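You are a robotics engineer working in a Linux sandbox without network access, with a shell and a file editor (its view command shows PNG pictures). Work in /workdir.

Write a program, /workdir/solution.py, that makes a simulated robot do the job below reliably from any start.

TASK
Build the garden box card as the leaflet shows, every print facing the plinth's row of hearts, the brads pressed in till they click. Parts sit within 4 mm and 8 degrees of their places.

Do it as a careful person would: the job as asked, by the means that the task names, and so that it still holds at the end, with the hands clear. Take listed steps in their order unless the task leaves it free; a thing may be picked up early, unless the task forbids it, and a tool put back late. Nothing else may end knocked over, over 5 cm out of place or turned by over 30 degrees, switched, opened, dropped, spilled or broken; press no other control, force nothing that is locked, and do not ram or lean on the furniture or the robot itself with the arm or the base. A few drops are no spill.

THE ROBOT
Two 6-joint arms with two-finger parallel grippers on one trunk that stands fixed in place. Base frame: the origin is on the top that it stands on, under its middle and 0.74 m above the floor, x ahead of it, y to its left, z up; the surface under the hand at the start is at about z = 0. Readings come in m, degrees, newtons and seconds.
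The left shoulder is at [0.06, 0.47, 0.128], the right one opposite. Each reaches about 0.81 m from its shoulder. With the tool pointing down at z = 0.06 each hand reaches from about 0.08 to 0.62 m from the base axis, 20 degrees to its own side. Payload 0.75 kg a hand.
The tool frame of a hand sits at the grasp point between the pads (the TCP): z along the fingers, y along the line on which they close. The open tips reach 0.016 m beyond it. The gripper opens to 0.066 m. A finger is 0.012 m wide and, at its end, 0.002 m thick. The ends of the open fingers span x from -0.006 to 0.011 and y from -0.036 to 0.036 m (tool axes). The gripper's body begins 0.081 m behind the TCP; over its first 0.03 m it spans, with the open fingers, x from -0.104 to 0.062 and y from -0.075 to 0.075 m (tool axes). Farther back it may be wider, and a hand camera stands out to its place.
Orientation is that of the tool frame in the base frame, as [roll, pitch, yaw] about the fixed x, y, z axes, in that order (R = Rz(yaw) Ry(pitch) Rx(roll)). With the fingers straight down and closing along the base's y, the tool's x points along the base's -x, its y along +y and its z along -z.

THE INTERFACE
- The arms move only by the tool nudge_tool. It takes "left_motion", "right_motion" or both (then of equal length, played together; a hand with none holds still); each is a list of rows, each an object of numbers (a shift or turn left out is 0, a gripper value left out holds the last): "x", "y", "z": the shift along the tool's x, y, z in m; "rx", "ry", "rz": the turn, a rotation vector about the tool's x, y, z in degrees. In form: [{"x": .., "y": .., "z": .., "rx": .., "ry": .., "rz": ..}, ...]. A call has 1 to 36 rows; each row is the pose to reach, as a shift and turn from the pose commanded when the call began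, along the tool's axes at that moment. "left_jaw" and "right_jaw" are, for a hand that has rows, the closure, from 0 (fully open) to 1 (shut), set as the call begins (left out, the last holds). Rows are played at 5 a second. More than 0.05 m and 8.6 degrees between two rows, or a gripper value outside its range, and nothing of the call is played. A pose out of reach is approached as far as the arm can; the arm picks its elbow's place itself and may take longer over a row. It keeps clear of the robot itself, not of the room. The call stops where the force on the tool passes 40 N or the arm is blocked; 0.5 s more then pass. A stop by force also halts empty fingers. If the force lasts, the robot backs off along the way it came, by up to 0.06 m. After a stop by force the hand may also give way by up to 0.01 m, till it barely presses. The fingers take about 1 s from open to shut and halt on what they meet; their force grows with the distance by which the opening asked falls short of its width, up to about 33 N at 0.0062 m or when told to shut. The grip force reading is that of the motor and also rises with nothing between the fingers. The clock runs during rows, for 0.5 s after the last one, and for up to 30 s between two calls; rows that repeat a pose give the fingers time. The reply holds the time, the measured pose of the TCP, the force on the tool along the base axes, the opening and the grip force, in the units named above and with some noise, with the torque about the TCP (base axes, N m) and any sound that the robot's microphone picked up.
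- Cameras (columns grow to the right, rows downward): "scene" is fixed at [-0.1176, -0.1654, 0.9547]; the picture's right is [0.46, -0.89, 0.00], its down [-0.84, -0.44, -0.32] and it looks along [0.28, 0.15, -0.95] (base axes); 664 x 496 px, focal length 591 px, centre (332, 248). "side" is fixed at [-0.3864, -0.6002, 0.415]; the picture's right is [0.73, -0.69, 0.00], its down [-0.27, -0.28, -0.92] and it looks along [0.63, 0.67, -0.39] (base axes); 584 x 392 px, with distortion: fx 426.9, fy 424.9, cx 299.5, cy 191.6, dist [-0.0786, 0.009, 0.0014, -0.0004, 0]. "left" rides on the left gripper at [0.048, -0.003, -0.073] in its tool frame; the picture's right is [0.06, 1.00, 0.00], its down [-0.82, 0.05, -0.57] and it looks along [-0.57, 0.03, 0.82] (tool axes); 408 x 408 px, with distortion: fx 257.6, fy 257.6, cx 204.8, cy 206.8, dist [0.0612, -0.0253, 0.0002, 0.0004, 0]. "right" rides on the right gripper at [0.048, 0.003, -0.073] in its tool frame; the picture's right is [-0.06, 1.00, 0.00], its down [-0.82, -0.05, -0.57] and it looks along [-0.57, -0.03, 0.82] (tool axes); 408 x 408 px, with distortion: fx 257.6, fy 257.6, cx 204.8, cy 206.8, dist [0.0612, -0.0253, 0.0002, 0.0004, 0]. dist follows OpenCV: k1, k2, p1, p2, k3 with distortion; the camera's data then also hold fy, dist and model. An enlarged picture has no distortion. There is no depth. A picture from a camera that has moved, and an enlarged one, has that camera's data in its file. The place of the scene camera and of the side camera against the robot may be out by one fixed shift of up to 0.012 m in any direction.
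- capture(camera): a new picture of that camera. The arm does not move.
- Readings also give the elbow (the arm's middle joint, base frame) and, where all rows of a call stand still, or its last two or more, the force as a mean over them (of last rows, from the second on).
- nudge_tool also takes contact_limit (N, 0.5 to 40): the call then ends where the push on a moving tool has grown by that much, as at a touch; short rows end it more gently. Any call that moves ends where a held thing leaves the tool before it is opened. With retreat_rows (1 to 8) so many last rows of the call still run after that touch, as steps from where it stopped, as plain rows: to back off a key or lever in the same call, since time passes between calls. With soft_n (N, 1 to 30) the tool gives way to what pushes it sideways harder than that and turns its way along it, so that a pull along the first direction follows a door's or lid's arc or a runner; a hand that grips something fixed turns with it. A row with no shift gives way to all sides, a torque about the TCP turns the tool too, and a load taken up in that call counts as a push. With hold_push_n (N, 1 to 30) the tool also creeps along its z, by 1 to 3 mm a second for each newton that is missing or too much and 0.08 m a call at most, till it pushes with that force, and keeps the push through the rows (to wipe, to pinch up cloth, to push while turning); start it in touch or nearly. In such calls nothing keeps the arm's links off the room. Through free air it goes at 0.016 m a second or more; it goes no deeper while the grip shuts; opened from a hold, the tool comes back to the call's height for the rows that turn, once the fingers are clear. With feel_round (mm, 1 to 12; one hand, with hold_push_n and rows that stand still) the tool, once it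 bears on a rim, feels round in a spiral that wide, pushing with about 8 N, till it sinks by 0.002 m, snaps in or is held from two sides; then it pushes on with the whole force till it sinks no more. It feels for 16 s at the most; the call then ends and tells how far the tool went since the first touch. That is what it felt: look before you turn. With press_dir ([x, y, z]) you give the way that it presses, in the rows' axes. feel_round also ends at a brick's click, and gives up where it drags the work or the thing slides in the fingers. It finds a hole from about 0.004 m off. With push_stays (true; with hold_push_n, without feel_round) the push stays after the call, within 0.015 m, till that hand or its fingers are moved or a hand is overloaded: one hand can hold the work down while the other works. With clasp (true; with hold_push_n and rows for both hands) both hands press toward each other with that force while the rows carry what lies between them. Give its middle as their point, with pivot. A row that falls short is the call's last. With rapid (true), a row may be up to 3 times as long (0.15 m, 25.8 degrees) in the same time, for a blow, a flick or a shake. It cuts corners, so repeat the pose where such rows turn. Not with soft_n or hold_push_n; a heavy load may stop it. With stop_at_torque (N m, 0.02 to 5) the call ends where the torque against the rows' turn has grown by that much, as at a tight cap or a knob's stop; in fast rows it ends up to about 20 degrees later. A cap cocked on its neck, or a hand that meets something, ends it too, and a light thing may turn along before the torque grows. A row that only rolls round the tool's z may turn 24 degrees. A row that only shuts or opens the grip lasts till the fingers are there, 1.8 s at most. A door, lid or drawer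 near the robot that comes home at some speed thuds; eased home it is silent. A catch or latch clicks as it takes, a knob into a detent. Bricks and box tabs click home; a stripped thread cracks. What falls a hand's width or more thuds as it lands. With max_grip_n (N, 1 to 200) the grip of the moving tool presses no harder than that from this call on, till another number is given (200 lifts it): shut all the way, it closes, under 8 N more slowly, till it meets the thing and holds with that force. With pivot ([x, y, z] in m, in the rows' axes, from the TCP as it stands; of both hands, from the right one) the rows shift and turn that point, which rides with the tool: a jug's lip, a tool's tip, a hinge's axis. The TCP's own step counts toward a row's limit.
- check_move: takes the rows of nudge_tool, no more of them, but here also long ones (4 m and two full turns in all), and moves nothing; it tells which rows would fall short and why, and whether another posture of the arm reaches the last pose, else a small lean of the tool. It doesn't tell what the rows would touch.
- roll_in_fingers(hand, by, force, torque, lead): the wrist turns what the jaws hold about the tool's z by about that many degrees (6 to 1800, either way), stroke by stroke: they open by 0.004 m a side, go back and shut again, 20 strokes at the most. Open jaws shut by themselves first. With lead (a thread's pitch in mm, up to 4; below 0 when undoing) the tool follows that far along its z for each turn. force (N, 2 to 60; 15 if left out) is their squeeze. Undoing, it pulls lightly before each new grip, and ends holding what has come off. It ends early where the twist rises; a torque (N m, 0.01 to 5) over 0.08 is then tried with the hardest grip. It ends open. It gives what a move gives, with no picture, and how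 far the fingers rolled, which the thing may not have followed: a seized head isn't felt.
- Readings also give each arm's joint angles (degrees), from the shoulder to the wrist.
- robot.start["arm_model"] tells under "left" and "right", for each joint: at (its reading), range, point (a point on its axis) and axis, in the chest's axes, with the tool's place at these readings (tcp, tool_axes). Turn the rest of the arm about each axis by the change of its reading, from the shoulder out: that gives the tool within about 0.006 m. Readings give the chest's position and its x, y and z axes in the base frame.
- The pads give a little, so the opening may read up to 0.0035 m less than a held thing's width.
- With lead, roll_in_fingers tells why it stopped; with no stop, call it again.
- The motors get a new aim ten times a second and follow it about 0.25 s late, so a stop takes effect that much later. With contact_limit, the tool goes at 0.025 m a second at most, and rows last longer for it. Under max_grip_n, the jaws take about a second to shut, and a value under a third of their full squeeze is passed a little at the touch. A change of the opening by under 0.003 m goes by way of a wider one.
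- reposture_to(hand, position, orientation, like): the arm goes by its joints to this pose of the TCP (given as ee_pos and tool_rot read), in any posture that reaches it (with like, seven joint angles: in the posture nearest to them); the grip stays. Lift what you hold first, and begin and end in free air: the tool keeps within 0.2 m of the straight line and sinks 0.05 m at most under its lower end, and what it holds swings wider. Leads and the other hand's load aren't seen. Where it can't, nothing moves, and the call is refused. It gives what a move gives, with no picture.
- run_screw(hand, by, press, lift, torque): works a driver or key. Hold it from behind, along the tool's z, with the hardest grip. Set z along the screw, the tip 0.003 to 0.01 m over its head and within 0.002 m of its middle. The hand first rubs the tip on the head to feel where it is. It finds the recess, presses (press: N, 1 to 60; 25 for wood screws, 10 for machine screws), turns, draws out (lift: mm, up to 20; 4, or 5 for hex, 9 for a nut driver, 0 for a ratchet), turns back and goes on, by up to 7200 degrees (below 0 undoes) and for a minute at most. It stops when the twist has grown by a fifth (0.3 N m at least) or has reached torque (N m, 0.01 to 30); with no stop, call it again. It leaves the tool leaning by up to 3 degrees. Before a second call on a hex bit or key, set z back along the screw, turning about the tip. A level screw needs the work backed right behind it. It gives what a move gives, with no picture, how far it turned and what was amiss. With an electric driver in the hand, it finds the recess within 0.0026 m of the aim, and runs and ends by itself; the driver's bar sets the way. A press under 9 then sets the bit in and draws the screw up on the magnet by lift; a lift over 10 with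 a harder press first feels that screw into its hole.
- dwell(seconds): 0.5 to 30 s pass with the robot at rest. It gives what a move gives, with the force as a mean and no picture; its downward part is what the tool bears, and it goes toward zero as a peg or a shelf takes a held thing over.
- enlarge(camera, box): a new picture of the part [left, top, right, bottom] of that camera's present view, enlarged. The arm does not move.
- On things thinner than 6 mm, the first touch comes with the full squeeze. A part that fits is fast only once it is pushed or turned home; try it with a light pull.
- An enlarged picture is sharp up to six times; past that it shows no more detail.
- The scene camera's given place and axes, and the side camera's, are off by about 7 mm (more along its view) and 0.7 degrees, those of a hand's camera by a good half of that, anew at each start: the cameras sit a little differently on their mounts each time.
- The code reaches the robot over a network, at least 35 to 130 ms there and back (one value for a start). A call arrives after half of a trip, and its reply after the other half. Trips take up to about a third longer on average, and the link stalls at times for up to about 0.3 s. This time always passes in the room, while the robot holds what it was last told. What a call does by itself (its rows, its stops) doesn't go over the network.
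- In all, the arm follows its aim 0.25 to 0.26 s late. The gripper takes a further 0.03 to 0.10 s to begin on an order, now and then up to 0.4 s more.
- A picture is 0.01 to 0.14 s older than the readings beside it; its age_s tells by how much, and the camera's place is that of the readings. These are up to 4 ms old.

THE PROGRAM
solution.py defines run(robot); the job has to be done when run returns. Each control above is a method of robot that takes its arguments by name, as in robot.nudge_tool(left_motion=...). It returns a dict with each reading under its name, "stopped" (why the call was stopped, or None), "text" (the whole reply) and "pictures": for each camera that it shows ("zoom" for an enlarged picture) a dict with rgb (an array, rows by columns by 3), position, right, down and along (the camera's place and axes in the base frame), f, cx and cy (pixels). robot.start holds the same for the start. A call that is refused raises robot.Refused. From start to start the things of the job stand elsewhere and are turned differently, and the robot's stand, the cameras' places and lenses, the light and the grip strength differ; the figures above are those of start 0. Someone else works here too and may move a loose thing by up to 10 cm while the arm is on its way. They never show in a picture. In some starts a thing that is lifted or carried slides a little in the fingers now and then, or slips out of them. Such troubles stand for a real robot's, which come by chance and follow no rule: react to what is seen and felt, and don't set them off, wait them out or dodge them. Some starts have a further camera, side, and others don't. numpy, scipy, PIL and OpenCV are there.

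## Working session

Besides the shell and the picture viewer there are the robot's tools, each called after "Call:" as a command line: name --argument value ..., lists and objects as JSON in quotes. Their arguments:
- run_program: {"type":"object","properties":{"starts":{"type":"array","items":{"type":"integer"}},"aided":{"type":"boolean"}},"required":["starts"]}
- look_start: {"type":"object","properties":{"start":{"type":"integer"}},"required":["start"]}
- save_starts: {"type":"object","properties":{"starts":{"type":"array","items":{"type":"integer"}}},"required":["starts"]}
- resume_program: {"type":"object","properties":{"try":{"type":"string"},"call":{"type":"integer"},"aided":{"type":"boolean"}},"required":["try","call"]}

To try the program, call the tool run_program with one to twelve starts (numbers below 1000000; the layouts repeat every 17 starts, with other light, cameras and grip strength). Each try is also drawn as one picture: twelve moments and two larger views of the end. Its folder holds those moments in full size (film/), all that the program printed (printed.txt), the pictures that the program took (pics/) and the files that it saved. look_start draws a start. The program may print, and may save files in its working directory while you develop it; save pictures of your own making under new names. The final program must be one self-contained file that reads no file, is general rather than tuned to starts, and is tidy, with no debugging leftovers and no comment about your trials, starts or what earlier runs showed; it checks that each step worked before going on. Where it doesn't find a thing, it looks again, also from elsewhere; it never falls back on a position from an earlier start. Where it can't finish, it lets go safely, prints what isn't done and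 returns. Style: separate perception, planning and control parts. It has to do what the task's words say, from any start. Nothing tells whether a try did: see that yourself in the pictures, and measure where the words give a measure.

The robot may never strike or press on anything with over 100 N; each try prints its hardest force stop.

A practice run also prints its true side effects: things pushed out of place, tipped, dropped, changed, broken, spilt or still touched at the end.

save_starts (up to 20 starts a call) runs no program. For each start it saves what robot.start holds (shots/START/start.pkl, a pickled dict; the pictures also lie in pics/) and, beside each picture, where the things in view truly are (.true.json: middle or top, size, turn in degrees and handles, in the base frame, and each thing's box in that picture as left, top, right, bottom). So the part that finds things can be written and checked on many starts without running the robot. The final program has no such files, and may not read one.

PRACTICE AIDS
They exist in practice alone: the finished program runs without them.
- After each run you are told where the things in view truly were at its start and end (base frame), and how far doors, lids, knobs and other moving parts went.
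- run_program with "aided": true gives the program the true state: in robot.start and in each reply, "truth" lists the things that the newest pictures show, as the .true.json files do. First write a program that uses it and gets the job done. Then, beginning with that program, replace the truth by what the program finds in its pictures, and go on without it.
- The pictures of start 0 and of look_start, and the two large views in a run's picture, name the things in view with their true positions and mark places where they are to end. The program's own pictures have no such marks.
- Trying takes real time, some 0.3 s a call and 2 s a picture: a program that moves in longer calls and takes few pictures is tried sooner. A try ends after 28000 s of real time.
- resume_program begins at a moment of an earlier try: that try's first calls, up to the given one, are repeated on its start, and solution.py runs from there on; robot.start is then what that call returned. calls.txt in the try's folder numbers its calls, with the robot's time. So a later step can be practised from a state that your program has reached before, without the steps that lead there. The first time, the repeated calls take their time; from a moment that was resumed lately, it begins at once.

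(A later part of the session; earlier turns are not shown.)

```bash
cd /workdir && cat src/c_perception.py
```

```text
# ======================================================================================
# Perception
# ======================================================================================


def spread(mm, degrees):
    """Standard deviations of a pose along and about its own axes."""
    return np.r_[np.broadcast_to(mm, 3) * MM, np.broadcast_to(degrees, 3) * DEG]


def in_plane(normal, mm, degrees):
    """The spread of a thing that can slide in a plane and turn in it; the normal is in its own axes."""
    return spread(mm * (1 - np.square(normal)), degrees * abs(normal))


class Belief:
    """The joint covariance of everything that is estimated; each frame owns six of its rows."""

    def __init__(self):
        self.frames = []
        self.covariance = np.zeros((0, 0))

    def enrol(self, frame, sigma):
        start = len(self.covariance)
        frame.rows = slice(start, start + 6)
        self.frames.append(frame)
        self.covariance = np.pad(self.covariance, (0, 6))
        self.loosen(frame, sigma)

    def loosen(self, frame, sigma, about=np.eye(4)):
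        """Adds to a frame's spread, along and about the axes of the pose `about` in it."""
        moves = adjoint(about) * sigma
        self.covariance[frame.rows, frame.rows] += moves @ moves.T

    def forget(self, frame, sigma, keep=0.0):
        self.covariance[frame.rows] *= keep
        self.covariance[:, frame.rows] *= keep
        self.loosen(frame, sigma * np.sqrt(1 - keep ** 2))

    def root(self):
        values, vectors = np.linalg.eigh(self.covariance)
        return (vectors * np.sqrt(np.maximum(values, 0)))[:, values > 1e-13]

    def snapshot(self):
        return self.covariance.copy(), [frame.value.copy() for frame in self.frames]

    def restore(self, snapshot):
        self.covariance = snapshot[0].copy()
        for frame, value in zip(self.frames, snapshot[1]):
            frame.value = value.copy()

    def correct(self, change):
        for frame in self.frames:
            frame.correct(change[frame.rows])


class Frame:
    """A rigid thing whose pose in its parent (or in the base frame) is estimated."""

    def __init__(self, belief, name, parent, pose, sigma, shape=None):
        self.belief, self.name, self.parent, self.value, self.shape = belief, name, parent, pose, shape
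        belief.enrol(self, sigma)

    def attach(self, parent, pose, sigma):
        self.parent, self.value = parent, pose
        self.belief.forget(self, sigma)

    def correct(self, change):
        if change.any():
            self.value = self.value @ twist_pose(change)

    def pose(self):
        return self.parent.pose() @ self.value if self.parent else self.value

    def sensitivity(self):
        """How the frame moves in the base frame (a twist about its origin) with each estimate."""
        result = self.parent.sensitivity() if self.parent else np.zeros((6, len(self.belief.covariance)))
        result[:, self.rows] = adjoint(self.pose())
        return result


class Joints:
    """The end of an arm's chain; what is estimated is the error of each joint reading."""

    def __init__(self, belief, kinematics):
        self.belief, self.kinematics = belief, kinematics
        self.value = np.zeros(6)
        self.reading = None
        belief.enrol(self, np.array([1.8, 1.2, 1.2, 3.0, 2.0, 3.0]) * DEG)

    def correct(self, change):
        self.value = self.value + change

    def pose(self):
        return self.kinematics.forward(self.reading + self.value)[0]

    def sensitivity(self):
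        _, axes, points = self.kinematics.forward(self.reading + self.value)
        result = np.zeros((6, len(self.belief.covariance)))
        result[:, self.rows] = np.c_[np.cross(points, axes), axes].T
        return result


class Picture:
    """An undistorted picture with the frame of the camera that took it."""

    LEVELS = (1.5, 3, 6)     # how many pixels an edge may be off in the maps of each level

    def __init__(self, data, camera):
        self.rgb, self.camera = data["rgb"], camera
        self.focal, self.centre = data["f"], np.array([data["cx"], data["cy"]]) - 0.5
        self.size = np.array(self.rgb.shape[1::-1])
        self.log = np.log(cv2.GaussianBlur(self.rgb.astype(np.float32), (0, 0), 0.8) + 14)
        self.maps = None

    def project(self, points, pose=None):
        local = apply(inv(self.camera.pose() if pose is None else pose), points)
        return local[..., :2] / np.maximum(local[..., 2:], 1e-3) * self.focal + self.centre

    def rays(self, pixels):
        directions = np.c_[(np.atleast_2d(pixels) - self.centre) / self.focal, np.ones(len(np.atleast_2d(pixels)))]
        return unit(directions @ self.camera.pose()[:3, :3].T)

    def on_level(self, pixels, height):
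        eye, rays = self.camera.pose()[:3, 3], self.rays(pixels)
        return eye + rays * ((height - eye[2]) / np.minimum(rays[:, 2], -1e-3))[:, None]

    def edge_maps(self):
        """Per level, at half size: 16 maps of edges by the direction in which they darken, 8 of any."""
        if self.maps is None:
            gx, gy = (cv2.Sobel(self.log, -1, i, 1 - i, scale=1 / 8) for i in (1, 0))
            maps = [None] * 24
            for k in range(8):
                c, s = np.cos(k * np.pi / 8), np.sin(k * np.pi / 8)
                across = c * gx + s * gy
                strength = np.maximum(norm(across, axis=2) - 1.5 * norm(c * gy - s * gx, axis=2) - 0.006, 0)
                strength = (strength / (strength + 0.04)).astype(np.float32)
                darkens = across.sum(2) < 0
                maps[k], maps[k + 8], maps[k + 16] = strength * darkens, strength * ~darkens, strength
            maps = [cv2.GaussianBlur(m, (0, 0), 0.8) for m in maps]
            self.maps = []
            for reach in self.LEVELS:
                disc = cv2.getStructuringElement(cv2.MORPH_ELLIPSE, (2 * int(reach) + 1,) * 2)
                level = np.array([cv2.GaussianBlur(cv2.dilate(m, disc), (0, 0), reach / 2)[::2, ::2] for m in maps])
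                level[:, [0, -1]] = level[:, :, [0, -1]] = 0.1
                self.maps.append(level)
        return self.maps

    def edges_across(self, pixels, normals, dark, reach):
        """Offsets and strengths of the colour steps on a short line across each expected edge."""
        offsets = np.arange(-reach, reach + 0.1, 0.5)
        line = pixels[:, None] + offsets[:, None] * normals[:, None]
        sideways = (normals[:, ::-1] * (1, -1))[:, None]
        profile = sum(cv2.remap(self.log, (line + k * sideways).astype(np.float32), None, cv2.INTER_LINEAR,
                                borderMode=cv2.BORDER_REPLICATE) for k in (-1.5, -0.5, 0.5, 1.5)) / 4
        slope = gaussian_filter1d(profile, 1.0, axis=1, order=1, mode="nearest") * 2
        strength = norm(slope, axis=2) * ~(dark[:, None] & (slope.sum(2) > 0))
        before, here, after = strength[:, :-2], strength[:, 1:-1], strength[:, 2:]
        peak = (here > before) & (here >= after) & (here > 0.018)
        places = offsets[1:-1] + 0.25 * (after - before) / np.maximum(2 * here - before - after, 1e-6) * peak
        return places, peak * here / (here + 0.04)


class Edges:
    """The edge points of some things that a picture should show, and how they move in it."""

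    def __init__(self, picture, things, screens, hulls, border=3):
        camera, camera_motion = picture.camera.pose(), picture.camera.sensitivity()
        eye = camera[:3, 3]
        parts = []
        for index, thing in enumerate(things):
            pose, rows = thing.pose(), thing.shape.rows
            points = apply(pose, rows[:, :3])
            tangents, across, face, side = (rows[:, k:k + 3] @ pose[:3, :3].T for k in (3, 6, 9, 12))
            sight = unit(eye - points)
            pixels = picture.project(points, camera)
            facing = np.c_[(face * sight).sum(1), (side * sight).sum(1)]
            seen = np.select([rows[:, 15] == Shape.SMOOTH, rows[:, 15] == Shape.PRINTED],
                             [facing.prod(1) < 0, facing[:, 0] > 0.35], facing.max(1) > 0.02) \
                & (abs((tangents * sight).sum(1)) < 0.97) & (-sight @ camera[:3, 2] > 0.2) \
                & ((pixels > border) & (pixels < picture.size - 1 - border)).all(1)
            for screen, screen_pose in screens:
                seen[seen] = ~self.behind(screen, screen_pose, eye, points[seen], screen is thing)
            for mask, distance in hulls:
                column, row = np.clip(pixels, 0, picture.size - 1).astype(int).T
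                seen &= ~(mask[row, column] & (norm(eye - points, axis=1) > distance))
            points, pixels = points[seen], pixels[seen]
            normals = unit(picture.project(points + 1e-4 * tangents[seen], camera) - pixels)[:, ::-1] * (1, -1)
            outward = picture.project(points + 1e-4 * across[seen], camera) - pixels
            normals[(normals * outward).sum(1) < 0] *= -1
            depth = (points - eye) @ camera[:3, 2]
            slopes = (picture.focal * camera[:3, :2].T - (pixels - picture.centre)[..., None] * camera[:3, 2]) \
                / depth[:, None, None]
            motion = np.concatenate([slopes, np.cross(points[:, None], slopes)], 2) \
                @ (thing.sensitivity() - camera_motion)
            parts.append((pixels, normals, rows[seen, 15] == Shape.DARK, motion, np.full(len(points), index)))
        self.pixels, self.normals, self.dark, self.motion, self.owner = (np.concatenate(p) for p in zip(*parts))

    @staticmethod
    def behind(screen, pose, eye, points, own):
        """Which points the flat outline of `screen` hides from the eye."""
        into = inv(pose)
        eye, points = apply(into, eye), apply(into, points)
        crossing = eye[2] * points[:, 2] < 0
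        spots = eye[:2] + (points[:, :2] - eye[:2]) * (eye[2] / (eye[2] - points[:, 2] + 1e-12))[:, None]
        outline = screen.shape.outline
        near = crossing & ((spots > outline.min(0) - 2 * MM) & (spots < outline.max(0) + 2 * MM)).all(1)
        near &= abs(points[:, 2]) > 2 * MM if own else abs(points[:, 2]) > 0.3 * MM
        contour = (outline / MM).astype(np.float32)
        near[near] = [cv2.pointPolygonTest(contour, (x, y), True) > -1.5 for x, y in spots[near] / MM]
        return near


class Matcher:
    """Updates the belief by laying the edge models of things on a picture."""

    def __init__(self, belief):
        self.belief = belief
        self.random = np.random.default_rng(0)

    def surroundings(self, picture, hands):
        screens = [(f, f.pose()) for f in self.belief.frames
                   if getattr(f, "shape", None) and f.shape.outline is not None]
        camera = picture.camera.pose()
        hulls = []
        for hand in hands:
            for corners in hand.hulls()[:2 if picture.camera is hand.camera else None]:
                corners = corners[(corners - camera[:3, 3]) @ camera[:3, 2] > 0.01]
                if len(corners) > 2:
                    mask = np.zeros(picture.size[::-1], np.uint8)
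                    hull = cv2.convexHull(picture.project(corners, camera).astype(np.int32))
                    cv2.polylines(cv2.fillConvexPoly(mask, hull, 1), [hull], True, 1, 8)
                    hulls.append((mask > 0, norm(corners - camera[:3, 3], axis=1).min()))
        return screens, hulls

    def scan(self, picture, edges, root, effort=1.0):
        """Tries many likely states and returns the one that puts most edges on edges, with its score."""
        pick = self.random.permutation(len(edges.pixels))[:220]
        motion = edges.motion[pick] @ root
        variances, modes = np.linalg.eigh(np.tensordot(motion, motion, ((0, 1), (0, 1))) / len(pick))
        sizes = np.sqrt(abs(variances[::-1][:7]))
        modes = modes.T[::-1][:max(1, (sizes > 0.7).sum())]
        sizes = sizes[:len(modes)]
        motion = (motion @ modes.T / 2).astype(np.float32)
        pixels = (edges.pixels[pick] / 2 + 0.5).astype(np.float32)
        bins = np.round(np.arctan2(*edges.normals[pick].T[::-1]) * 8 / np.pi).astype(int) % 16
        bins = np.where(edges.dark[pick], bins, 16 + bins % 8)

        def scores(states, level):
            maps = picture.edge_maps()[level]
            totals = []
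            for chunk in np.array_split(states.astype(np.float32), len(states) // 2000 + 1):
                u, v = (np.clip(pixels[:, k] + chunk @ motion[:, k].T, 0, maps.shape[2 - k] - 1).astype(np.int32)
                        for k in (0, 1))
                totals.append(maps[bins, v, u].mean(1))
            return np.concatenate(totals) - 0.006 * np.square(states).sum(1)

        count = int(effort * np.clip(12 * np.prod(np.maximum(sizes / 5, 1)), 600, 24000))
        states = self.random.normal(size=(count, len(modes))) * 1.25
        states[0] = 0
        for level, keep, step in ((2, 60, 5), (2, 40, 3), (1, 25, 2), (1, 12, 1.5), (0, 6, 1), (0, 3, 0.6)):
            best = states[np.argsort(-scores(states, level))[:keep]]
            jitter = self.random.normal(size=(keep, int(effort * 900 / keep), len(modes))) * np.minimum(step / sizes, 0.5)
            states = np.r_[best, (best[:, None] + jitter).reshape(-1, len(modes))]
        final = scores(states, 0)
        return modes.T @ states[final.argmax()], final.max()

    def match(self, picture, things, hands):
        """Fits the things; returns for each the number of points in view and the share that matched."""
        belief = self.belief
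        start, root = belief.snapshot(), belief.root()
        state = np.zeros(root.shape[1])
        screens, hulls = self.surroundings(picture, hands)
        for window in (None, None, 2.5, 1.5, 1.2):
            edges = Edges(picture, things, screens, hulls)
            if len(edges.pixels) < 12:
                belief.restore(start)
                return [(0, 0.0)] * len(things)
            if window is None:
                reach = 0.25 if state.any() else 1.0
                state = state + reach * self.scan(picture, edges, root * reach)[0]
            else:
                places, strengths = picture.edges_across(edges.pixels, edges.normals, edges.dark, 7)
                motion = (edges.normals[..., None] * edges.motion).sum(1) @ root
                base, each = motion @ state, np.arange(len(motion))
                for _ in range(5):
                    errors = places - (motion @ state - base)[:, None]
                    fitness = strengths * np.exp(-0.5 * np.square(errors / window))
                    choice = fitness.argmax(1)
                    weights = fitness[each, choice] / 1.2 ** 2
                    information = np.eye(len(state)) + motion.T @ (motion * weights[:, None])
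                    state = np.linalg.solve(information, motion.T @ (weights * (places[each, choice] + base)))
            belief.restore(start)
            belief.correct(root @ state)
            screens, hulls = self.surroundings(picture, hands)
        belief.covariance = root @ np.linalg.solve(information, root.T)
        hit = ((abs(errors) < 1.3) & (strengths > 0.4)).any(1)
        return [(int(own.sum()), float(hit[own].mean()) if own.any() else 0.0)
                for own in (edges.owner == index for index in range(len(things)))]

    def sweep(self, picture, board, things, hands, yaws):
        """Rates turned copies of a board's pose; returns the best poses, the best one first."""
        start, root = self.belief.snapshot(), self.belief.root()
        rated = []
        for yaw in yaws:
            board.value = board.value @ turn(z=yaw)
            edges = Edges(picture, things, *self.surroundings(picture, hands))
            if len(edges.pixels) >= 40:
                state, score = self.scan(picture, edges, root, 0.4)
                self.belief.correct(root @ state)
                rated.append((score, board.value))
            self.belief.restore(start)
        return [pose for _, pose in sorted(rated, key=lambda item: -item[0])]
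```

```bash
cd /workdir && cat src/d_world.py src/d2_brads.py
```

```text
class Hand:
    """What is known of one arm: its joint errors, where its tool and camera are, and its opening."""

    PLAY = spread(0.25, 0.08)      # what the joint errors do not explain; it changes as the arm travels

    def __init__(self, belief, start, side):
        self.side, self.sign = side, 1 if side == "left" else -1
        self.kinematics = Kinematics(start, side)
        self.joints = Joints(belief, self.kinematics)
        self.tool = Frame(belief, side + " hand", self.joints, np.eye(4), self.PLAY)
        self.mount = inv(self.reported_pose(start)) @ camera_pose(start["pictures"][side])
        self.camera = Frame(belief, side, self.tool, self.mount, spread((2.5, 3, 4.5), 0.3))
        self.fingertips = Frame(belief, side + " fingertips", self.tool, np.eye(4), spread(0.2, 0.1))
        self.gap = MAX_GAP
        self.read(start)

    def reported_pose(self, reply):
        axes = Rotation.from_euler("xyz", reply[self.side + "_tool_rot"], degrees=True).as_matrix()
        return rigid(axes, reply[self.side + "_ee_pos"])

    def read(self, reply):
        self.gap = reply[self.side + "_finger_gap"]
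        self.note(self.reported_pose(reply), np.radians(reply[self.side + "_joint angles"])[Kinematics.MOVING])

    def note(self, reported_pose, angles):
        angles = self.kinematics.refine(reported_pose, angles, 0.8)
        if self.joints.reading is not None:
            keep = np.exp(-max(0.0, norm(angles - self.joints.reading) - 1 * DEG) / (25 * DEG))
            self.tool.value = twist_pose(pose_twist(self.tool.value) * keep)
            self.tool.belief.forget(self.tool, self.PLAY, keep)
        self.joints.reading = angles

    @property
    def angles(self):
        return self.joints.reading

    def pose(self, angles=None):
        angles = self.angles if angles is None else angles
        return self.kinematics.forward(angles + self.joints.value)[0] @ self.tool.value

    def hulls(self):
        """Convex pieces of the hand and the arm in the base frame, the two fingers first."""
        pose, _, joints = self.kinematics.forward(self.angles + self.joints.value)
        cube = block(*[(-0.028, 0.028)] * 3)
        return [apply(pose, piece) for piece in hand_hulls(self.gap)] \
            + [np.r_[joints[a] + cube, joints[b] + cube] for a, b in ((1, 2), (2, 4))]


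def camera_pose(data):
    return rigid(Rotation.from_matrix(np.c_[data["right"], data["down"], data["along"]]).as_matrix(), data["position"])


class World:
    """The robot's picture of the table. Poses start from a rough idea of the bench and are then seen."""

    SLID = spread((1, 1, 0), (0, 0, 0.5))                   # a board that may have been touched
    MOVED = spread((35, 35, 0), (0, 0, 4))                  # a board that has to be looked for
    STANDING = spread((0.4, 0.2, 0.2), (1.2, 0.2, 0.3))     # a card in a slot

    def __init__(self, start):
        self.belief = belief = Belief()
        self.matcher = Matcher(belief)
        self.hands = {side: Hand(belief, start, side) for side in ("left", "right")}
        self.fixed_cameras = {name: Frame(belief, name, None, camera_pose(data), spread(7, 0.7))
                              for name, data in start["pictures"].items() if name not in self.hands}
        level = spread((0, 0, 0.3), (0.05, 0.05, 0))
        self.plinth = Frame(belief, "plinth", None, flat(0.2, 0.03, BOARD_TOP, -90 * DEG), self.MOVED + level)
        self.racks, self.cards = {}, {}
        for side, y in (("left", 0.27), ("right", -0.25)):
            rack = Frame(belief, side + " rack", None, flat(0.145, y, BOARD_TOP, -90 * DEG), self.MOVED * 0.6 + level)
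            self.racks[side] = rack
            for name, pose in RACK_SEATS[side].items():
                self.cards[name] = Frame(belief, name, rack, pose, self.STANDING, CARDS[name])
        self.roof = Frame(belief, "roof", self.racks["right"], ROOF_ON_RACK, spread((1, 1, 0.3), (0.2, 0.2, 0.5)),
                          roof_shape())
        self.easel = Frame(belief, "easel", None, flat(0.33, 0.03, 0, -90 * DEG), spread((35, 18, 0), (0, 0, 3.5)),
                           Shape(rectangle(0, 75, 420, 150)))
        self.leaflet = Frame(belief, "leaflet", self.easel, turn(x=60 * DEG) @ shift(y=0.149), spread(2, 0.8),
                             leaflet_shape())
        self.brads = [Frame(belief, "brad %d" % number, None, np.eye(4), spread(0, 0)) for number in (1, 2, 3)]
        self.spots = []          # where loose brads seem to lie
        self.clicks = 0          # how many have been heard
        self.update_slots()

    def listen(self, reply):
        self.clicks += any(word in reply["text"].partition("heard")[2] for word in ("snap", "click"))
        return reply

    def load(self, parent):
        """The things that stand on a board or are held by a tool."""
        return [f for f in self.belief.frames if getattr(f, "parent", None) is parent
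                and f.shape is not None and f.shape.outline is not None]

    def with_load(self, frame):
        return [frame] + [thing for part in self.load(frame) for thing in self.with_load(part)]

    def update_slots(self):
        self.plinth.shape = plinth_shape([thing.name for thing in self.load(self.plinth)])
        for side, rack in self.racks.items():
            rack.shape = rack_shape(side, [thing.name for thing in self.load(rack)])

    def attach(self, thing, parent, pose, sigma):
        thing.attach(parent, pose, sigma)
        self.update_slots()

    def holder(self, thing):
        return next((hand for hand in self.hands.values() if thing.parent is hand.tool), None)

    @staticmethod
    def swing(thing):
        """Small things are turned more easily than large ones."""
        return max(1.0, 0.06 / np.ptp(thing.shape.corners(), axis=0).max())

    def play(self, thing):
        """How far a touch may move a thing: in the fingers, or on what bears it."""
        if self.holder(thing):
            return in_plane(thing.value[1, :3], 1, 1.5 * self.swing(thing))
        return in_plane(thing.pose()[2, :3], 1, 0.5 * self.swing(thing))

    def allow_move(self, thing, factor):
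        """Widens the spread of a thing that does not show where it was; in the fingers it slides, swings and tips."""
        if self.holder(thing):
            sigma = spread((0.5, 0, 0.8), (0.25, 1.1 * self.swing(thing), 0.1))
            self.belief.loosen(thing, sigma * factor, inv(thing.value) @ shift(z=TIP))
        else:
            self.belief.loosen(thing, self.play(thing) * factor)

    def touched(self, *things):
        for thing in things:
            self.belief.loosen(thing, self.play(thing))

    def pinched(self, thing, hand, grip):
        """Notes that the fingers have centred a thing between them; `grip` is their planned pose on it."""
        closing = grip[:3, 1]
        slip = pose_twist(grip @ inv(hand.pose()) @ thing.pose())
        slip = np.r_[slip[:3] - closing * (slip[:3] @ closing), closing * (slip[3:] @ closing)]
        self.attach(thing, hand.tool, inv(grip) @ twist_pose(slip), spread(0.2, 0.45))
        self.belief.loosen(thing, self.play(thing) * np.repeat((1.5, 0.7), 3))

    def boards_at(self, place, margin=0.0):
        return [board for board in (self.plinth, *self.racks.values())
                if (abs(apply(inv(board.pose()), place)[:2]) < board.shape.outline.max(0) + margin).all()]

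    def level_at(self, place):
        """The height of the table or of the board at a place."""
        return max((board.pose()[2, 3] for board in self.boards_at(place)), default=0.0)

    def confirm(self, picture, things, needed=0.6, least=20, hidden=True):
        """Fits the things to the picture and keeps the result if enough of their edges are there.

        Returns the share of matched edge points, or zero with the belief left as it was.
        """
        before = self.belief.snapshot()
        offsets = [hand.joints.value.copy() for hand in self.hands.values()]
        results = self.matcher.match(picture, things, self.hands.values() if hidden else [])
        count = sum(points for points, _ in results)
        share = sum(points * share for points, share in results) / max(count, 1)
        if count < least or share < needed:
            self.belief.restore(before)
            return 0.0
        for hand, offset in zip(self.hands.values(), offsets):
            self.belief.loosen(hand.joints, np.full(6, 0.05 * norm(hand.joints.value - offset)))
        return share

    def track(self, picture, frame, factors=(0, 3, 12)):
        """Confirms a frame with its load, allowing for a larger move at each further attempt."""
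        before = best = self.belief.snapshot()
        best_share = 0.0
        for factor in factors:
            self.allow_move(frame, factor)
            share = self.confirm(picture, self.with_load(frame), max(0.65 if factor else 0.5, best_share + 0.08))
            if share:
                best_share, best = share, self.belief.snapshot()
            self.belief.restore(before)
            if best_share > (0.72 if self.holder(frame) else 0.6):
                break
        self.belief.restore(best)
        return best_share > 0

    def track_sway(self, picture):
        """Measures anew how far the side walls lean in their slots, and how far the roof has gone with them."""
        for thing in self.load(self.plinth):
            if thing is self.roof or thing.name in WALLS:
                home, axis, sigma = (ROOF_ON_WALLS, 0, 4 * MM) if thing is self.roof else (PLINTH_SEATS[thing.name], 3, 2 * DEG)
                before, free = self.belief.snapshot(), np.arange(6) == axis
                thing.value = home @ twist_pose(pose_twist(inv(home) @ thing.value) * ~free)
                self.belief.loosen(thing, sigma * free)
                if not self.confirm(picture, self.with_load(thing), 0.7):
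                    self.belief.restore(before)

    def search(self, picture, frame, yaws):
        """Looks for a board in a wide picture, turned by any of the given angles."""
        things, before = self.with_load(frame), self.belief.snapshot()
        best_share, best = 0.0, before
        for pose in self.matcher.sweep(picture, frame, things, self.hands.values(), yaws)[:4]:
            frame.value = pose
            share = self.confirm(picture, things, 0.62, 80)
            if share > best_share:
                best_share, best = share, self.belief.snapshot()
            self.belief.restore(before)
            if share > 0.85:
                break
        self.belief.restore(best)
        return best_share > 0

    def note_spots(self, spots):
        self.spots = spots + [old for old in self.spots if all(norm(old - new) > 20 * MM for new in spots)]

    def adopt_brad(self, brad, sighting, scores):
        """Gives a brad the pose that explains its sightings best, if its edges are there."""
        pose = sighting.poses[scores.argmax()]
        brad.shape = brad_shape()
        brad.attach(None, pose, in_plane(pose[2, :3], 2, 6) + spread(0.4, 1))
        if self.confirm(sighting.picture, [brad], 0.7):
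            self.spots = [spot for spot in self.spots if norm(spot[:2] - brad.pose()[:2, 3]) > 18 * MM]
            return True
        brad.shape = None
        return False

    def lose_brad(self, brad):
        """Forgets a brad but for the spot under its last known place."""
        place = brad.pose()[:3, 3]
        self.spots.insert(0, np.r_[place[:2], self.level_at(place) + 11 * MM])
        brad.parent = brad.shape = None


def pink_blobs(picture):
    """The patches of a picture that have the colour of a brad's head, as convex masks with their middles."""
    reddish, bluish = (picture.log[..., k] - picture.log[..., 1] for k in (0, 2))
    pink = ((reddish + bluish > 0.3) & (bluish > -0.08)).astype(np.uint8)
    labels = cv2.connectedComponents(cv2.morphologyEx(pink, cv2.MORPH_OPEN, np.ones((3, 3), np.uint8)))[1]
    blobs = []
    for label in np.flatnonzero(np.bincount(labels.ravel()) > 25)[1:]:
        patch = labels == label
        if 0.2 < np.median(reddish[patch]) < 0.74 and 0.05 < np.median(bluish[patch]) < 0.33:
            mask = filled(np.argwhere(patch)[:, ::-1], patch.shape)
            blobs.append((mask, np.argwhere(mask).mean(0)[::-1]))
    return blobs


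def filled(pixels, size):
    hull = cv2.convexHull(np.round(pixels * 8).astype(np.int32))
    return cv2.fillConvexPoly(np.zeros(size, np.uint8), hull, 1, shift=3) > 0


def brad_spots(world, picture):
    """The places in a picture where something of a brad's colour and size lies loose, the likeliest first."""
    eye, spots = picture.camera.pose()[:3, 3], []
    screens = [(thing, thing.pose()) for thing in (world.leaflet, *world.cards.values())]
    taken = [brad.pose()[:3, 3] for brad in world.brads if brad.parent]
    for mask, middle in pink_blobs(picture):
        place = picture.on_level(middle, BOARD_TOP + 9 * MM)[0]
        place = picture.on_level(middle, world.level_at(place) + 11 * MM)[0]
        size = 2 * np.sqrt(mask.sum() / np.pi) * norm(place - eye) / picture.focal
        known = any(Edges.behind(thing, pose, eye, place[None], False)[0] for thing, pose in screens) \
            or any(norm(np.cross(unit(place - eye), other - eye)) < 15 * MM for other in taken)
        if 11 * MM < size < 34 * MM and -0.1 < place[0] < 0.5 and abs(place[1]) < 0.47 and not known:
            spots.append((abs(size - 19 * MM), place))
    return [place for _, place in sorted(spots, key=lambda spot: spot[0])]


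class BradSighting:
    """A brad in one close picture, with how well each way of resting explains its colours."""

    ATTITUDES = [(UPRIGHT, 0), (UPTURNED, 0)] + [(tilt, azimuth * DEG) for tilt in (LEANING, LYING)
                                                 for azimuth in range(0, 360, 10)]
    PIN_POINTS, HEAD_POINTS = (np.array([(radius * np.cos(angle), radius * np.sin(angle), z) for radius, z in rings
                                         for angle in np.arange(32) * np.pi / 16]) * MM
                               for rings in (BRAD_RINGS[1:4], BRAD_RINGS[4:7]))

    def __init__(self, picture, mask, middle, level):
        self.picture, self.pink, self.middle, self.level = picture, mask, middle, level
        self.brass = picture.log[..., 0] - picture.log[..., 2]
        self.poses = [self.placed(*attitude) for attitude in self.ATTITUDES]
        self.scores = np.array([self.score(pose) for pose in self.poses])

    def placed(self, tilt, azimuth):
        """The brad at rest in this attitude, with the middle of its head's outline on that of the patch."""
        height, aim = apply(brad_at_rest(0, 0, self.level, tilt, azimuth), 4.5 * MM * UP)[2], self.middle
        for _ in range(2):
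            pose = brad_at_rest(*self.picture.on_level(aim, height)[0, :2], self.level, tilt, azimuth)
            moments = cv2.moments(cv2.convexHull(self.picture.project(apply(pose, self.HEAD_POINTS)).astype(np.float32)))
            aim = aim + self.middle - np.array([moments["m10"], moments["m01"]]) / moments["m00"]
        return pose

    def score(self, pose):
        head, pin = (filled(self.picture.project(apply(pose, points * 0.975)), self.pink.shape)
                     for points in (self.HEAD_POINTS, self.PIN_POINTS))
        overlap = (head & self.pink).sum() / max((head | self.pink).sum(), 1)
        if apply(inv(pose), self.picture.camera.pose()[:3, 3])[2] > 0:
            pin &= ~head
        if pin.sum() < 0.01 * head.sum():
            return overlap
        around = (cv2.dilate(pin.astype(np.uint8), np.ones((11, 11), np.uint8)) > 0) & ~pin
        yellower = np.median(self.brass[pin]) - np.median(self.brass[around])
        return overlap + pin.sum() / head.sum() * np.clip(yellower / 0.2 - 1, -1, 1)


def sight_brad(world, picture, spot):
    """The sighting of the pink thing nearest to a spot, if it has the shape of a brad."""
    blobs = [(norm(picture.on_level(middle, spot[2])[0] - spot), mask, middle) for mask, middle in pink_blobs(picture)
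             if mask.sum() > 600]
    if blobs:
        distance, mask, middle = min(blobs, key=lambda blob: blob[0])
        sighting = BradSighting(picture, mask, middle, world.level_at(picture.on_level(middle, spot[2])[0]))
        if distance < 0.03 and sighting.scores.max() > 0.8:
            return sighting
    return None
```

```bash
cd /workdir && cat src/f2_grips.py src/f3_brads.py src/g_control.py
```

```text
def edge_points(things):
    return np.vstack([apply(thing.pose(), thing.shape.rows[:, :3]) for thing in things] + [-UP])


def finger_room(tool, gap, points):
    """The least distance between the fingers and the given points."""
    points = apply(inv(tool), points)
    back = (TIP - points[:, 2]) / MM
    near, far, _, outer = finger_section(gap, np.clip(back, 0, 86))
    x, y = points[:, 0] / MM, abs(points[:, 1]) / MM
    outside = np.c_[np.maximum(x - near, far - x), y - outer, -back]
    return (norm(np.maximum(outside, 0), axis=1) + np.minimum(outside.max(1), 0)).min() * MM


def card_grips(card):
    """Tool poses in a card's frame that pinch its upper edge, each with a cost."""
    spots = [0] if card.tab < 20 else [0, -8, 8] if card.top(0) > 110 * MM else range(-56, 57, 8)
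    for x in spots:
        if abs(x) * MM < card.outline[:, 0].max() - 7 * MM:
            top = card.top(x * MM)
            for depth, tilt, yaw in itertools.product((21, 17, 13, 9), (0, 10, 20, 30, 40, -10), (0, np.pi)):
                tips = shift(x * MM, 0, max(top - depth * MM, 7 * MM)) @ tool_axes(yaw, tilt * DEG)
                yield (x / 40) ** 2 + (tilt / 30) ** 2 + ((22 - depth) / 7) ** 2, turn(x=-90 * DEG) @ at_tips(tips)


def over_seat(seat_pose, height, lean):
    """A card above its seat, leaning forward about the lower edge of its tab."""
    return seat_pose @ shift(y=height - TAB_DEPTH) @ turn(x=lean) @ shift(y=TAB_DEPTH)


class CardPlan:
    """How one arm takes a card and seats it.

    The fingers are thicker than the gaps between the rows. A low card in front of tall ones is
    therefore leant forward and let go `early`, with its tab only part of the way in.
    """

    OPEN, RELEASED = 12 * MM, 6 * MM     # the fingers' opening round the card before and after
    ENDINGS = ((0, 0), (4 * MM, 2 * DEG), (6 * MM, 3.5 * DEG), (8 * MM, 5 * DEG))

    def __init__(self, planner, card):
        world, plinth = planner.world, planner.world.plinth.pose()
        seats = [PLINTH_SEATS[card.name]]
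        if card.name.endswith("wall"):
            seats.append(seats[0] @ turn(y=np.pi))
        left_behind, built = (edge_points(t for t in world.load(board) if t is not card)
                              for board in (card.parent, world.plinth))
        options = []
        for (cost, grip), seat_pose in itertools.product(card_grips(card.shape), seats):
            source, goal = card.pose() @ grip, plinth @ seat_pose @ grip
            try:
                postures = [planner.solve(pose) for pose in (source, raised(source, 0.03), goal, raised(goal, 0.04))]
            except Unreachable:
                continue
            cost += sum(map(planner.strain, postures)) / 4
            cost += max(0, 4 - finger_room(source, self.OPEN, left_behind) / MM) ** 2
            for early, lean in self.ENDINGS:
                room = finger_room(plinth @ over_seat(seat_pose, early, lean) @ grip, self.RELEASED, built)
                options.append((cost + early / MM + 3 * max(0, 2 - room / MM), grip, seat_pose, early, lean, postures))
        nearby = world.with_load(card.parent) + world.with_load(world.plinth)
        obstacles = Obstacles(world, planner.hand, self.OPEN, nearby, alone=True)
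        for _, self.grip, self.seat, self.early, self.lean, postures in sorted(options, key=lambda option: option[0]):
            if min(map(obstacles.clearance, postures)) > 5 * MM:
                return
        raise Unreachable("no grip on the " + card.name + " suits both its place and its seat")


def floor_gap(pose, world, discs):
    """How far the plinth at the given pose is from the other things on the table."""
    rim = apply(pose, np.pad(np.r_[world.plinth.shape.outline, along_outline(world.plinth.shape.outline, 0.01)[0]], ((0, 0), (0, 1))))
    gaps = [norm(rim[:, :2], axis=1).min() - 0.052, -apply(inv(world.easel.pose()), rim)[:, 1].max() - 3 * MM]
    for frame, points in [(rack, rim) for rack in world.racks.values()] + [(None, discs)] * (len(discs) > 0):
        shape = (frame or world.plinth).shape
        outside = abs(apply(inv(frame.pose() if frame else pose), points)[:, :2]) - shape.outline.max(0)
        distance = (norm(np.maximum(outside, 0), axis=1) + np.minimum(outside.max(1), 0)).min()
        gaps.append(distance - (0 if frame else 12 * MM))
    return min(gaps)


def plinth_slide(world):
    """Poses that slide the plinth to the work place, turning it where there is most room."""
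    goal, discs = WORK_PLACE, np.reshape(world.spots, (-1, 3))
    start = flat(*world.plinth.pose()[:2, 3], BOARD_TOP, heading(world.plinth.pose()))
    swing = wrap(heading(goal) - heading(start))
    allowance = max(0.0, 6 * MM - floor_gap(start, world, discs))
    best = (-np.inf, [])
    for x, y in itertools.product(np.arange(0.15, 0.221, 0.01), np.arange(0.0, 0.091, 0.01)):
        turning = [flat(x, y, BOARD_TOP, heading(start) + swing * part) for part in np.linspace(0, 1, 19)]
        room = min([floor_gap(between(start, turning[0], 0.5), world, discs) + allowance]
                   + [floor_gap(pose, world, discs) for pose in turning + [between(turning[-1], goal, 0.5), goal]])
        way = norm(start[:2, 3] - (x, y)) + norm(goal[:2, 3] - (x, y))
        best = max(best, (min(room, 12 * MM) - 0.03 * way, turning[::3] + [goal]), key=lambda item: item[0])
    return best[1]
def roof_grip(planner):
    """Which way round the roof is taken (0 or pi), and the tool's pose on it for holding it across its middle."""
    world, options = planner.world, []
    roof, goal = world.roof, world.plinth.pose() @ ROOF_ON_WALLS
    goals = [goal, raised(goal, 0.04)] + [raised(goal, 0.02) @ shift(x=6 * MM * k) @ turn(y=4.5 * DEG * k) for k in (1, -1)]
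    obstacles = Obstacles(world, planner.hand, MAX_GAP, world.with_load(roof), alone=True)
    room = roof.pose()[2, 3] - world.level_at(roof.pose()[:3, 3])
    for swing, yaw, tilt in itertools.product((0, np.pi)[:1 if roof.parent is world.plinth else 2], (0, np.pi),
                                              np.radians(range(-20, 31, 5))):
        source, depth = roof.pose() @ turn(z=swing), min(10.5 * MM, room - (0.5 + 5 * abs(np.sin(tilt))) * MM)
        grip = shift(z=-depth) @ at_tips(tool_axes(yaw, tilt))
        try:
            postures = [planner.solve(pose @ grip) for pose in [source, raised(source, 0.04)] + goals]
        except Unreachable:
            continue
        if depth > 1.5 * MM and min(obstacles.clearance(angles, 5 * MM) for angles in postures) > 3 * MM:
            options.append((np.mean([planner.strain(q) for q in postures]) + (tilt / (30 * DEG)) ** 2, swing, grip))
    if not options:
        raise Unreachable("no grip on the roof suits both its place and its seat")
    return min(options, key=lambda option: option[0])[1:]


def wall_tabs(world):
    """Where the tabs on top of the two walls are, in the plinth's frame."""
    return np.array([apply(world.cards[name].value, (0, 114 * MM, 0)) for name in WALLS])


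def over_walls(world, end, height, other_height, aside=0.0):
    """The roof's pose with the slot at one end over its wall's tab, and its ends at these heights above home."""
    tabs = wall_tabs(world)
    span = tabs[1] - tabs[0]
    axes = turn(z=np.arctan2(span[1], span[0])) @ turn(y=(other_height - height) / (2 * ROOF_SLOTS[end, 0]))
    place = shift(tabs[end, 0] + aside, tabs[end, 1], height) @ ROOF_ON_WALLS
    return world.plinth.pose() @ place @ axes @ shift(*-ROOF_SLOTS[end])


def brad_grip(angle):
    """The tool's pose in a brad's frame, leaning from its axis by `angle` degrees about the closing line.

    The fingertips stay above the head's underside, and above the table however the brad rests.
    """
    beyond, height = (np.interp(abs(angle), (0, 30, 45, 60, 90, 135, 180), values) * MM
                      for values in ((0, 1.5, 2, 2.5, 4.5, 2, 0), (1.8, 3.9, 4.8, 5.5, 4, 4.5, 7)))
    return shift(-np.sign(angle) * beyond, 0, height) @ at_tips(tool_axes(0, angle * DEG))


def cheapest(options, further):
    """The best of (cost, option) pairs once `further(option)` is added, which is asked only where it can matter."""
    best = np.inf, None
    for cost, option in sorted(options, key=lambda pair: pair[0]):
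        if cost + 0.5 > best[0]:
            break
        best = min(best, (cost + further(option), option), key=lambda pair: pair[0])
    return best


class BradPlan:
    """Which arm takes a loose brad, with what grip, and where it brings it.

    `seat` is the brad's pose in the roof. If no grip suits both the way it rests and one of the
    holes, `seat` is None, and the brad is first set down at `rest`, where it is easier to take.
    Tool poses like those that have `missed` before are shunned.
    """

    OPEN, RELEASED = 31 * MM, 25 * MM
    STEEPEST = 55        # degrees between hand and brad with which it can still be put into the roof

    def __init__(self, planners, brad, holes, missed):
        self.world, self.holes, self.missed, self.seats = planners[0].world, holes, missed, {}
        self.obstacles = {planner: Obstacles(self.world, planner.hand, self.OPEN, [brad], alone=True)
                          for planner in planners}
        self.seat = self.rest = None
        pick = self.direct(brad.pose())[1]
        if pick:
            self.seat = self.best_seat(*pick[:2])[1]
        else:
            pick, self.rest = self.indirect(brad.pose())
        planner, self.angle, self.source = pick
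        self.side, self.grip = planner.hand.side, brad_grip(self.angle)

    def cost(self, planner, angle, pose):
        """How awkward it is to come down on a brad at this pose with that grip."""
        tool = pose @ brad_grip(angle)
        try:
            postures = [planner.solve(raised(tool, height)) for height in (0, 0.035)]
        except Unreachable:
            return np.inf
        room = min(self.obstacles[planner].clearance(angles, 6 * MM) for angles in postures) / MM
        misses = sum(norm((tool - other)[:3, 3]) < 0.02 and abs(tool[:3, 1] @ other[:3, 1]) > 0.95 for other in self.missed)
        strain = np.mean([planner.strain(angles) for angles in postures])
        return np.inf if room < 1.5 else strain + max(0, 7 - room) / 2 + max(0, 4 - room) + 2 * misses

    @staticmethod
    def turned(pose):
        """The brad's pose, turned about its axis so that its y is level, with its lean in degrees."""
        axis = pose[:3, 2]
        yaws = np.arange(24) * 15 * DEG if abs(axis[2]) > 0.95 else np.arctan2(axis[1], axis[0]) + np.array([0, np.pi])
        for yaw in yaws:
            lean = np.arctan2(axis[0] * np.cos(yaw) + axis[1] * np.sin(yaw), axis[2])
            yield flat(*pose[:3, 3], yaw) @ turn(y=lean), 5 * round(lean / DEG / 5)

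    def picks(self, pose):
        """The ways of taking a brad, as (planner, grip angle, the brad's pose for that grip) with a cost."""
        return [((tilt / 40) ** 2, (planner, (tilt - lean + 180) % 360 - 180, source)) for planner, (source, lean), tilt
                in itertools.product(self.obstacles, self.turned(pose), (-45, -35, -20, -10, 0, 10, 20, 35, 45))]

    def best_seat(self, planner, angle):
        if (planner, angle) not in self.seats:
            seats = [(0, flat(x, 0, 0, spin * DEG)) for x in self.holes for spin in range(0, 360, 20)]
            self.seats[planner, angle] = cheapest(
                seats, lambda seat: self.cost(planner, angle, self.world.roof.pose() @ seat))
        return self.seats[planner, angle]

    def direct(self, pose):
        def further(pick):
            cost = self.cost(*pick)
            return cost if cost == np.inf else cost + self.best_seat(*pick[:2])[0]

        return cheapest([(cost + (pick[1] / 35) ** 2, pick) for cost, pick in self.picks(pose)
                         if self.holes and abs(pick[1]) <= self.STEEPEST], further)

    def indirect(self, pose):
        rated = sorted(((cost + self.cost(*pick), pick) for cost, pick in self.picks(pose)), key=lambda pair: -pair[0])
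        picks = {pick[:2]: (cost, pick) for cost, pick in rated if cost < np.inf}.values()
        options = []
        for (x, y, level), (penalty, lean), yaw, (cost, pick) in itertools.product(
                self.free_places(), ((0, 0), (0.5, 44), (0.5, -44), (3, 90), (3, -90), (4, 100), (4, -100)),
                np.arange(12) * 30 * DEG, picks):
            tilt = (pick[1] + lean + 180) % 360 - 180
            if abs(tilt) <= 46:
                way = norm(pose[:2, 3] - (x, y))
                options.append((cost + penalty + (tilt / 40) ** 2 + 2 * way, (pick, (x, y, level, lean * DEG, yaw))))

        def further(option):
            pick, rest = option[0], brad_at_rest(*option[1])
            cost = self.cost(*pick[:2], rest)
            onward = cost < np.inf and self.holes and abs(rest[2, 2]) < 0.95
            return cost + min(self.direct(rest)[0] / 2, 4) if onward else cost

        best = cheapest(options, further)[1]
        if best is None:
            raise Unreachable("a brad lies where it cannot be taken")
        return best[0], brad_at_rest(*best[1])

    def free_places(self):
        """Level places away from the plinth that have room for a brad, as x, y and height."""
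        world = self.world
        around = 24 * MM * np.array([(1, 1, 0), (1, -1, 0), (-1, 1, 0), (-1, -1, 0)])
        for place in block(np.arange(0.05, 0.36, 0.05), np.arange(-0.36, 0.3, 0.045), [0]):
            levels = [world.level_at(corner) for corner in place + around]
            props = abs(apply(inv(world.racks["right"].pose() @ ROOF_ON_RACK), place)[:2]) < (0.07, 0.05)
            if np.ptp(levels) < 2 * MM and norm(place[:2] - WORK_PLACE[:2, 3]) > WORK_RADIUS + 0.02 and not props.all() \
                    and all(norm(place[:2] - spot[:2]) > 0.045 for spot in world.spots):
                yield place[0], place[1], levels[0]
# ======================================================================================
# Control
# ======================================================================================


class Slack:
    """By how much each joint trails its command: a sag, plus friction against its last motion."""

    def __init__(self):
        self.state = np.radians([(0, 0.2), (-0.65, 0.55), (-0.5, 0.45), (0, 0.15), (0, 0.2), (0, 0.2)])
        self.scale = np.radians([0.06, 0.25, 0.25, 0.08, 0.08, 0.08])
        self.covariance = np.eye(2) * np.square(self.scale)[:, None, None]

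    def lead(self, directions):
        return self.state[:, 0] + directions * self.state[:, 1]

    def learn(self, directions, trailing, travel):
        drift = np.square(self.scale * min(1.0, 0.15 + travel))
        self.covariance += drift[:, None, None] * np.diag([1, 0.15])
        for k in np.flatnonzero(abs(directions) == 1):
            row = np.array([1, directions[k]])
            gain = self.covariance[k] @ row / (row @ self.covariance[k] @ row + (0.06 * DEG) ** 2)
            self.state[k] += gain * np.clip(trailing[k] - row @ self.state[k], -0.6 * DEG, 0.6 * DEG)
            self.covariance[k] -= np.outer(gain, row @ self.covariance[k])
        self.state[:, 1] = np.clip(self.state[:, 1], 0.05 * DEG, 1.0 * DEG)


class Interrupted(Trouble):
    """The robot stopped a motion by itself."""

    def __init__(self, arm, reason):
        super().__init__("the " + arm.side + " arm stopped: " + reason)
        self.arm, self.slipped = arm, "left the tool" in reason


class Arm:
    """Moves one arm and takes pictures with its camera."""

    def __init__(self, robot, world, side):
        self.robot, self.world, self.side = robot, world, side
        self.hand = world.hands[side]
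        self.plan = Planner(world, self.hand)
        self.slack = Slack()
        self.other = None        # the other arm
        self.aim = None          # the posture that was last commanded

    def receive(self, reply):
        for hand in self.world.hands.values():
            hand.read(reply)
        return self.world.listen(reply)

    def take_over(self):
        """Commands the present posture outright, so that later rows start from a known pose."""
        self.aim = self.hand.angles + self.slack.lead(0)
        pose = self.hand.kinematics.forward(self.aim)[0]
        self.receive(self.robot.reposture_to(
            hand=self.side, position=pose[:3, 3].tolist(), like=np.insert(np.degrees(self.aim), 2, 0).tolist(),
            orientation=Rotation.from_matrix(pose[:3, :3]).as_euler("xyz", degrees=True).tolist()))

    def send(self, aims, gap=None, **options):
        """Plays commanded postures as rows, with more rows in between where two are too far apart."""
        def pose(angles):
            return self.hand.kinematics.forward(angles)[0]

        if self.aim is None:
            self.take_over()
        rows = []
        for a, b in zip([self.aim] + aims, aims):
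            move = pose_twist(inv(pose(a)) @ pose(b))
            rows += list(np.linspace(a, b, int(max(norm(move[:3]) / 0.044, norm(move[3:]) / (7.8 * DEG))) + 2)[1:])
        if gap is not None:
            options[self.side + "_jaw"] = float(np.clip(1 - gap / MAX_GAP, 0, 1))
        while rows:
            origin = inv(pose(self.aim))
            moves = [pose_twist(origin @ pose(angles)) / np.repeat((1, DEG), 3) for angles in rows[:36]]
            motion = [dict(zip(("x", "y", "z", "rx", "ry", "rz"), move.tolist())) for move in moves]
            reply = self.receive(self.robot.nudge_tool(**{self.side + "_motion": motion}, **options))
            if reply["stopped"]:
                self.aim = None
                raise Interrupted(self, reply["stopped"])
            self.aim, rows = rows[len(motion) - 1], rows[36:]

    def follow(self, path, gap=None, hold=1, touching=False, **options):
        """Goes through postures, leading each joint by its slack; learns the slack in free air."""
        start = self.hand.angles
        directions = np.clip(np.diff([start] + path, axis=0) / (0.03 * DEG), -1, 1)
        aims = [angles + self.slack.lead(direction) for angles, direction in zip(path, directions)]
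        self.send(aims + aims[-1:] * hold, gap, **options)
        if not touching:
            self.slack.learn(directions[-1], aims[-1] - self.hand.angles, norm(path[-1] - start))

    def move(self, poses, step=0.01, **options):
        self.follow(self.plan.line(poses, step), **options)

    def travel(self, angles, gap=None):
        """Goes to a posture by a free route; the fingers open on the way only if they have room."""
        widest = max(self.hand.gap, gap or 0)
        if gap is None or Obstacles(self.world, self.hand, widest).clearance(self.hand.angles) > 8 * MM:
            self.follow(self.plan.route(angles, widest), gap)
        else:
            self.follow(self.plan.route(angles, self.hand.gap))
            self.set_gap(gap)

    def park(self):
        """Takes the hand out of the way, high up on its own side."""
        sign = self.hand.sign
        angles = self.plan.solve(shift(0.24, 0.27 * sign, 0.27) @ tool_axes(100 * DEG * sign, 10 * DEG))
        if abs(angles - self.hand.angles).max() > 4 * DEG:
            self.travel(angles)

    def approach(self, pose, gap, height):
        """Travels to the given height above a pose, coming down the last part on a straight line."""
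        angles = self.plan.solve(self.plan.clear_above(pose, gap or self.hand.gap, height))
        try:
            self.travel(angles, gap)
        except Unreachable:
            self.other.park()
            self.travel(angles, gap)
        self.move([raised(pose, height)])

    def withdraw(self, height, step=4 * MM):
        """Rises slowly out of touch, and on until the hand can travel freely."""
        self.move([raised(self.hand.pose(), height)], step, touching=True, hold=0)
        self.move([self.plan.clear_above(self.hand.pose(), self.hand.gap, 0.01)], 8 * MM, hold=0)

    def visit(self, target, azimuth, elevation, distance, other_postures=(), count=3):
        """Goes to one viewing posture after another, and pauses at each."""
        for angles in itertools.islice(self.plan.views(target, azimuth, elevation, distance, other_postures), count):
            try:
                if abs(angles - self.hand.angles).max() > 2 * DEG or self.hand.gap < MAX_GAP - 2 * MM:
                    self.travel(angles, MAX_GAP)
            except Unreachable:
                continue
            yield True

    def misfit(self, goal, points, axes):
        """How far points of the tool are from where the goal puts them, along the given axes."""
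        return (apply(self.hand.pose(), points) - apply(goal, points)) @ axes

    def settle(self, goal, tolerance, points=((0, 0, TIP),), axes=np.eye(3), tries=8):
        """Corrects until the points are within the tolerance (mm), or the tries are used up."""
        for count in range(tries):
            if (abs(self.misfit(goal, points, axes)) < np.multiply(tolerance, MM * (1 + 0.08 * count))).all():
                return
            self.move([goal], 0.01, hold=0)

    def push(self, goal):
        """Goes down into a tight place. The arm gives way outward there, so it aims a little toward its shoulder."""
        inward = unit(self.hand.kinematics.points[1, :2] - goal[:2, 3])
        self.move([shift(*inward * 1.2 * MM) @ goal], 1.5 * MM, touching=True)

    def sink(self, goal, tolerance):
        """Goes down to a pose against light resistance, pushing on while the hand stays too high."""
        extra = 0.0
        for _ in range(3):
            self.move([raised(goal, -extra)], 1.5 * MM, touching=True)
            high = self.hand.pose()[2, 3] - goal[2, 3]
            if high < tolerance:
                return
            extra += min(high, 2 * MM) * 0.7

    def dip(self, depth):
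        """Lowers the tool by the shoulder alone. At the shoulder's height it then comes down without drifting."""
        reach = norm((self.hand.pose()[:3, 3] - self.hand.kinematics.points[1])[:2])
        goal, aim = self.hand.angles[1] + depth / reach, self.aim.copy()
        aim[1] = goal + self.slack.lead(1)[1]
        for _ in range(2):
            self.send(list(np.linspace(self.aim, aim, 6)[1:]))
            short = goal - self.hand.angles[1]
            if short * reach < 1.5 * MM:
                return
            aim[1] += min(short, 3 * MM / reach)

    def set_gap(self, gap, rows=4, **options):
        """Opens or shuts the fingers with the joints relaxed, and returns the opening reached."""
        for _ in range(3):
            before = self.hand.gap
            self.send([self.hand.angles + self.slack.lead(0)] * rows, gap, **options)
            if abs(self.hand.gap - gap) < 1 * MM or abs(self.hand.gap - before) < 0.3 * MM:
                break
        return self.hand.gap

    def photograph(self, points=None, margin=12 * MM):
        """A picture of the hand's camera, enlarged on the given points."""
        return photograph(self.robot, self.world, self.hand.camera, points, margin)


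def photograph(robot, world, camera, points=None, margin=12 * MM):
    lens = robot.start["pictures"][camera.name]
    size = np.array(lens["rgb"].shape[1::-1], float)
    low, high = np.zeros(2), size
    if points is not None:
        local = apply(inv(camera.pose()), points)
        depth = np.maximum(local[:, 2:], 0.02)
        pixels = local[:, :2] / depth * lens["f"] + (lens["cx"], lens["cy"])
        border = margin * lens["f"] / depth
        low, high = np.clip((pixels - border).min(0), 0, size), np.clip((pixels + border).max(0), 0, size)
    extent = size * np.clip(((high - low) / size).max(), 1 / 5, 1)
    corner = np.clip((low + high - extent) / 2, 0, size - extent)
    box = np.clip(np.r_[corner, corner + extent], 0, np.r_[size, size])
    data = world.listen(robot.enlarge(camera=camera.name, box=box.tolist()))["pictures"]["zoom"]
    if camera.name in world.hands:
        hand = world.hands[camera.name]
        hand.note(camera_pose(data) @ inv(hand.mount), hand.angles)
    return Picture(data, camera)
```

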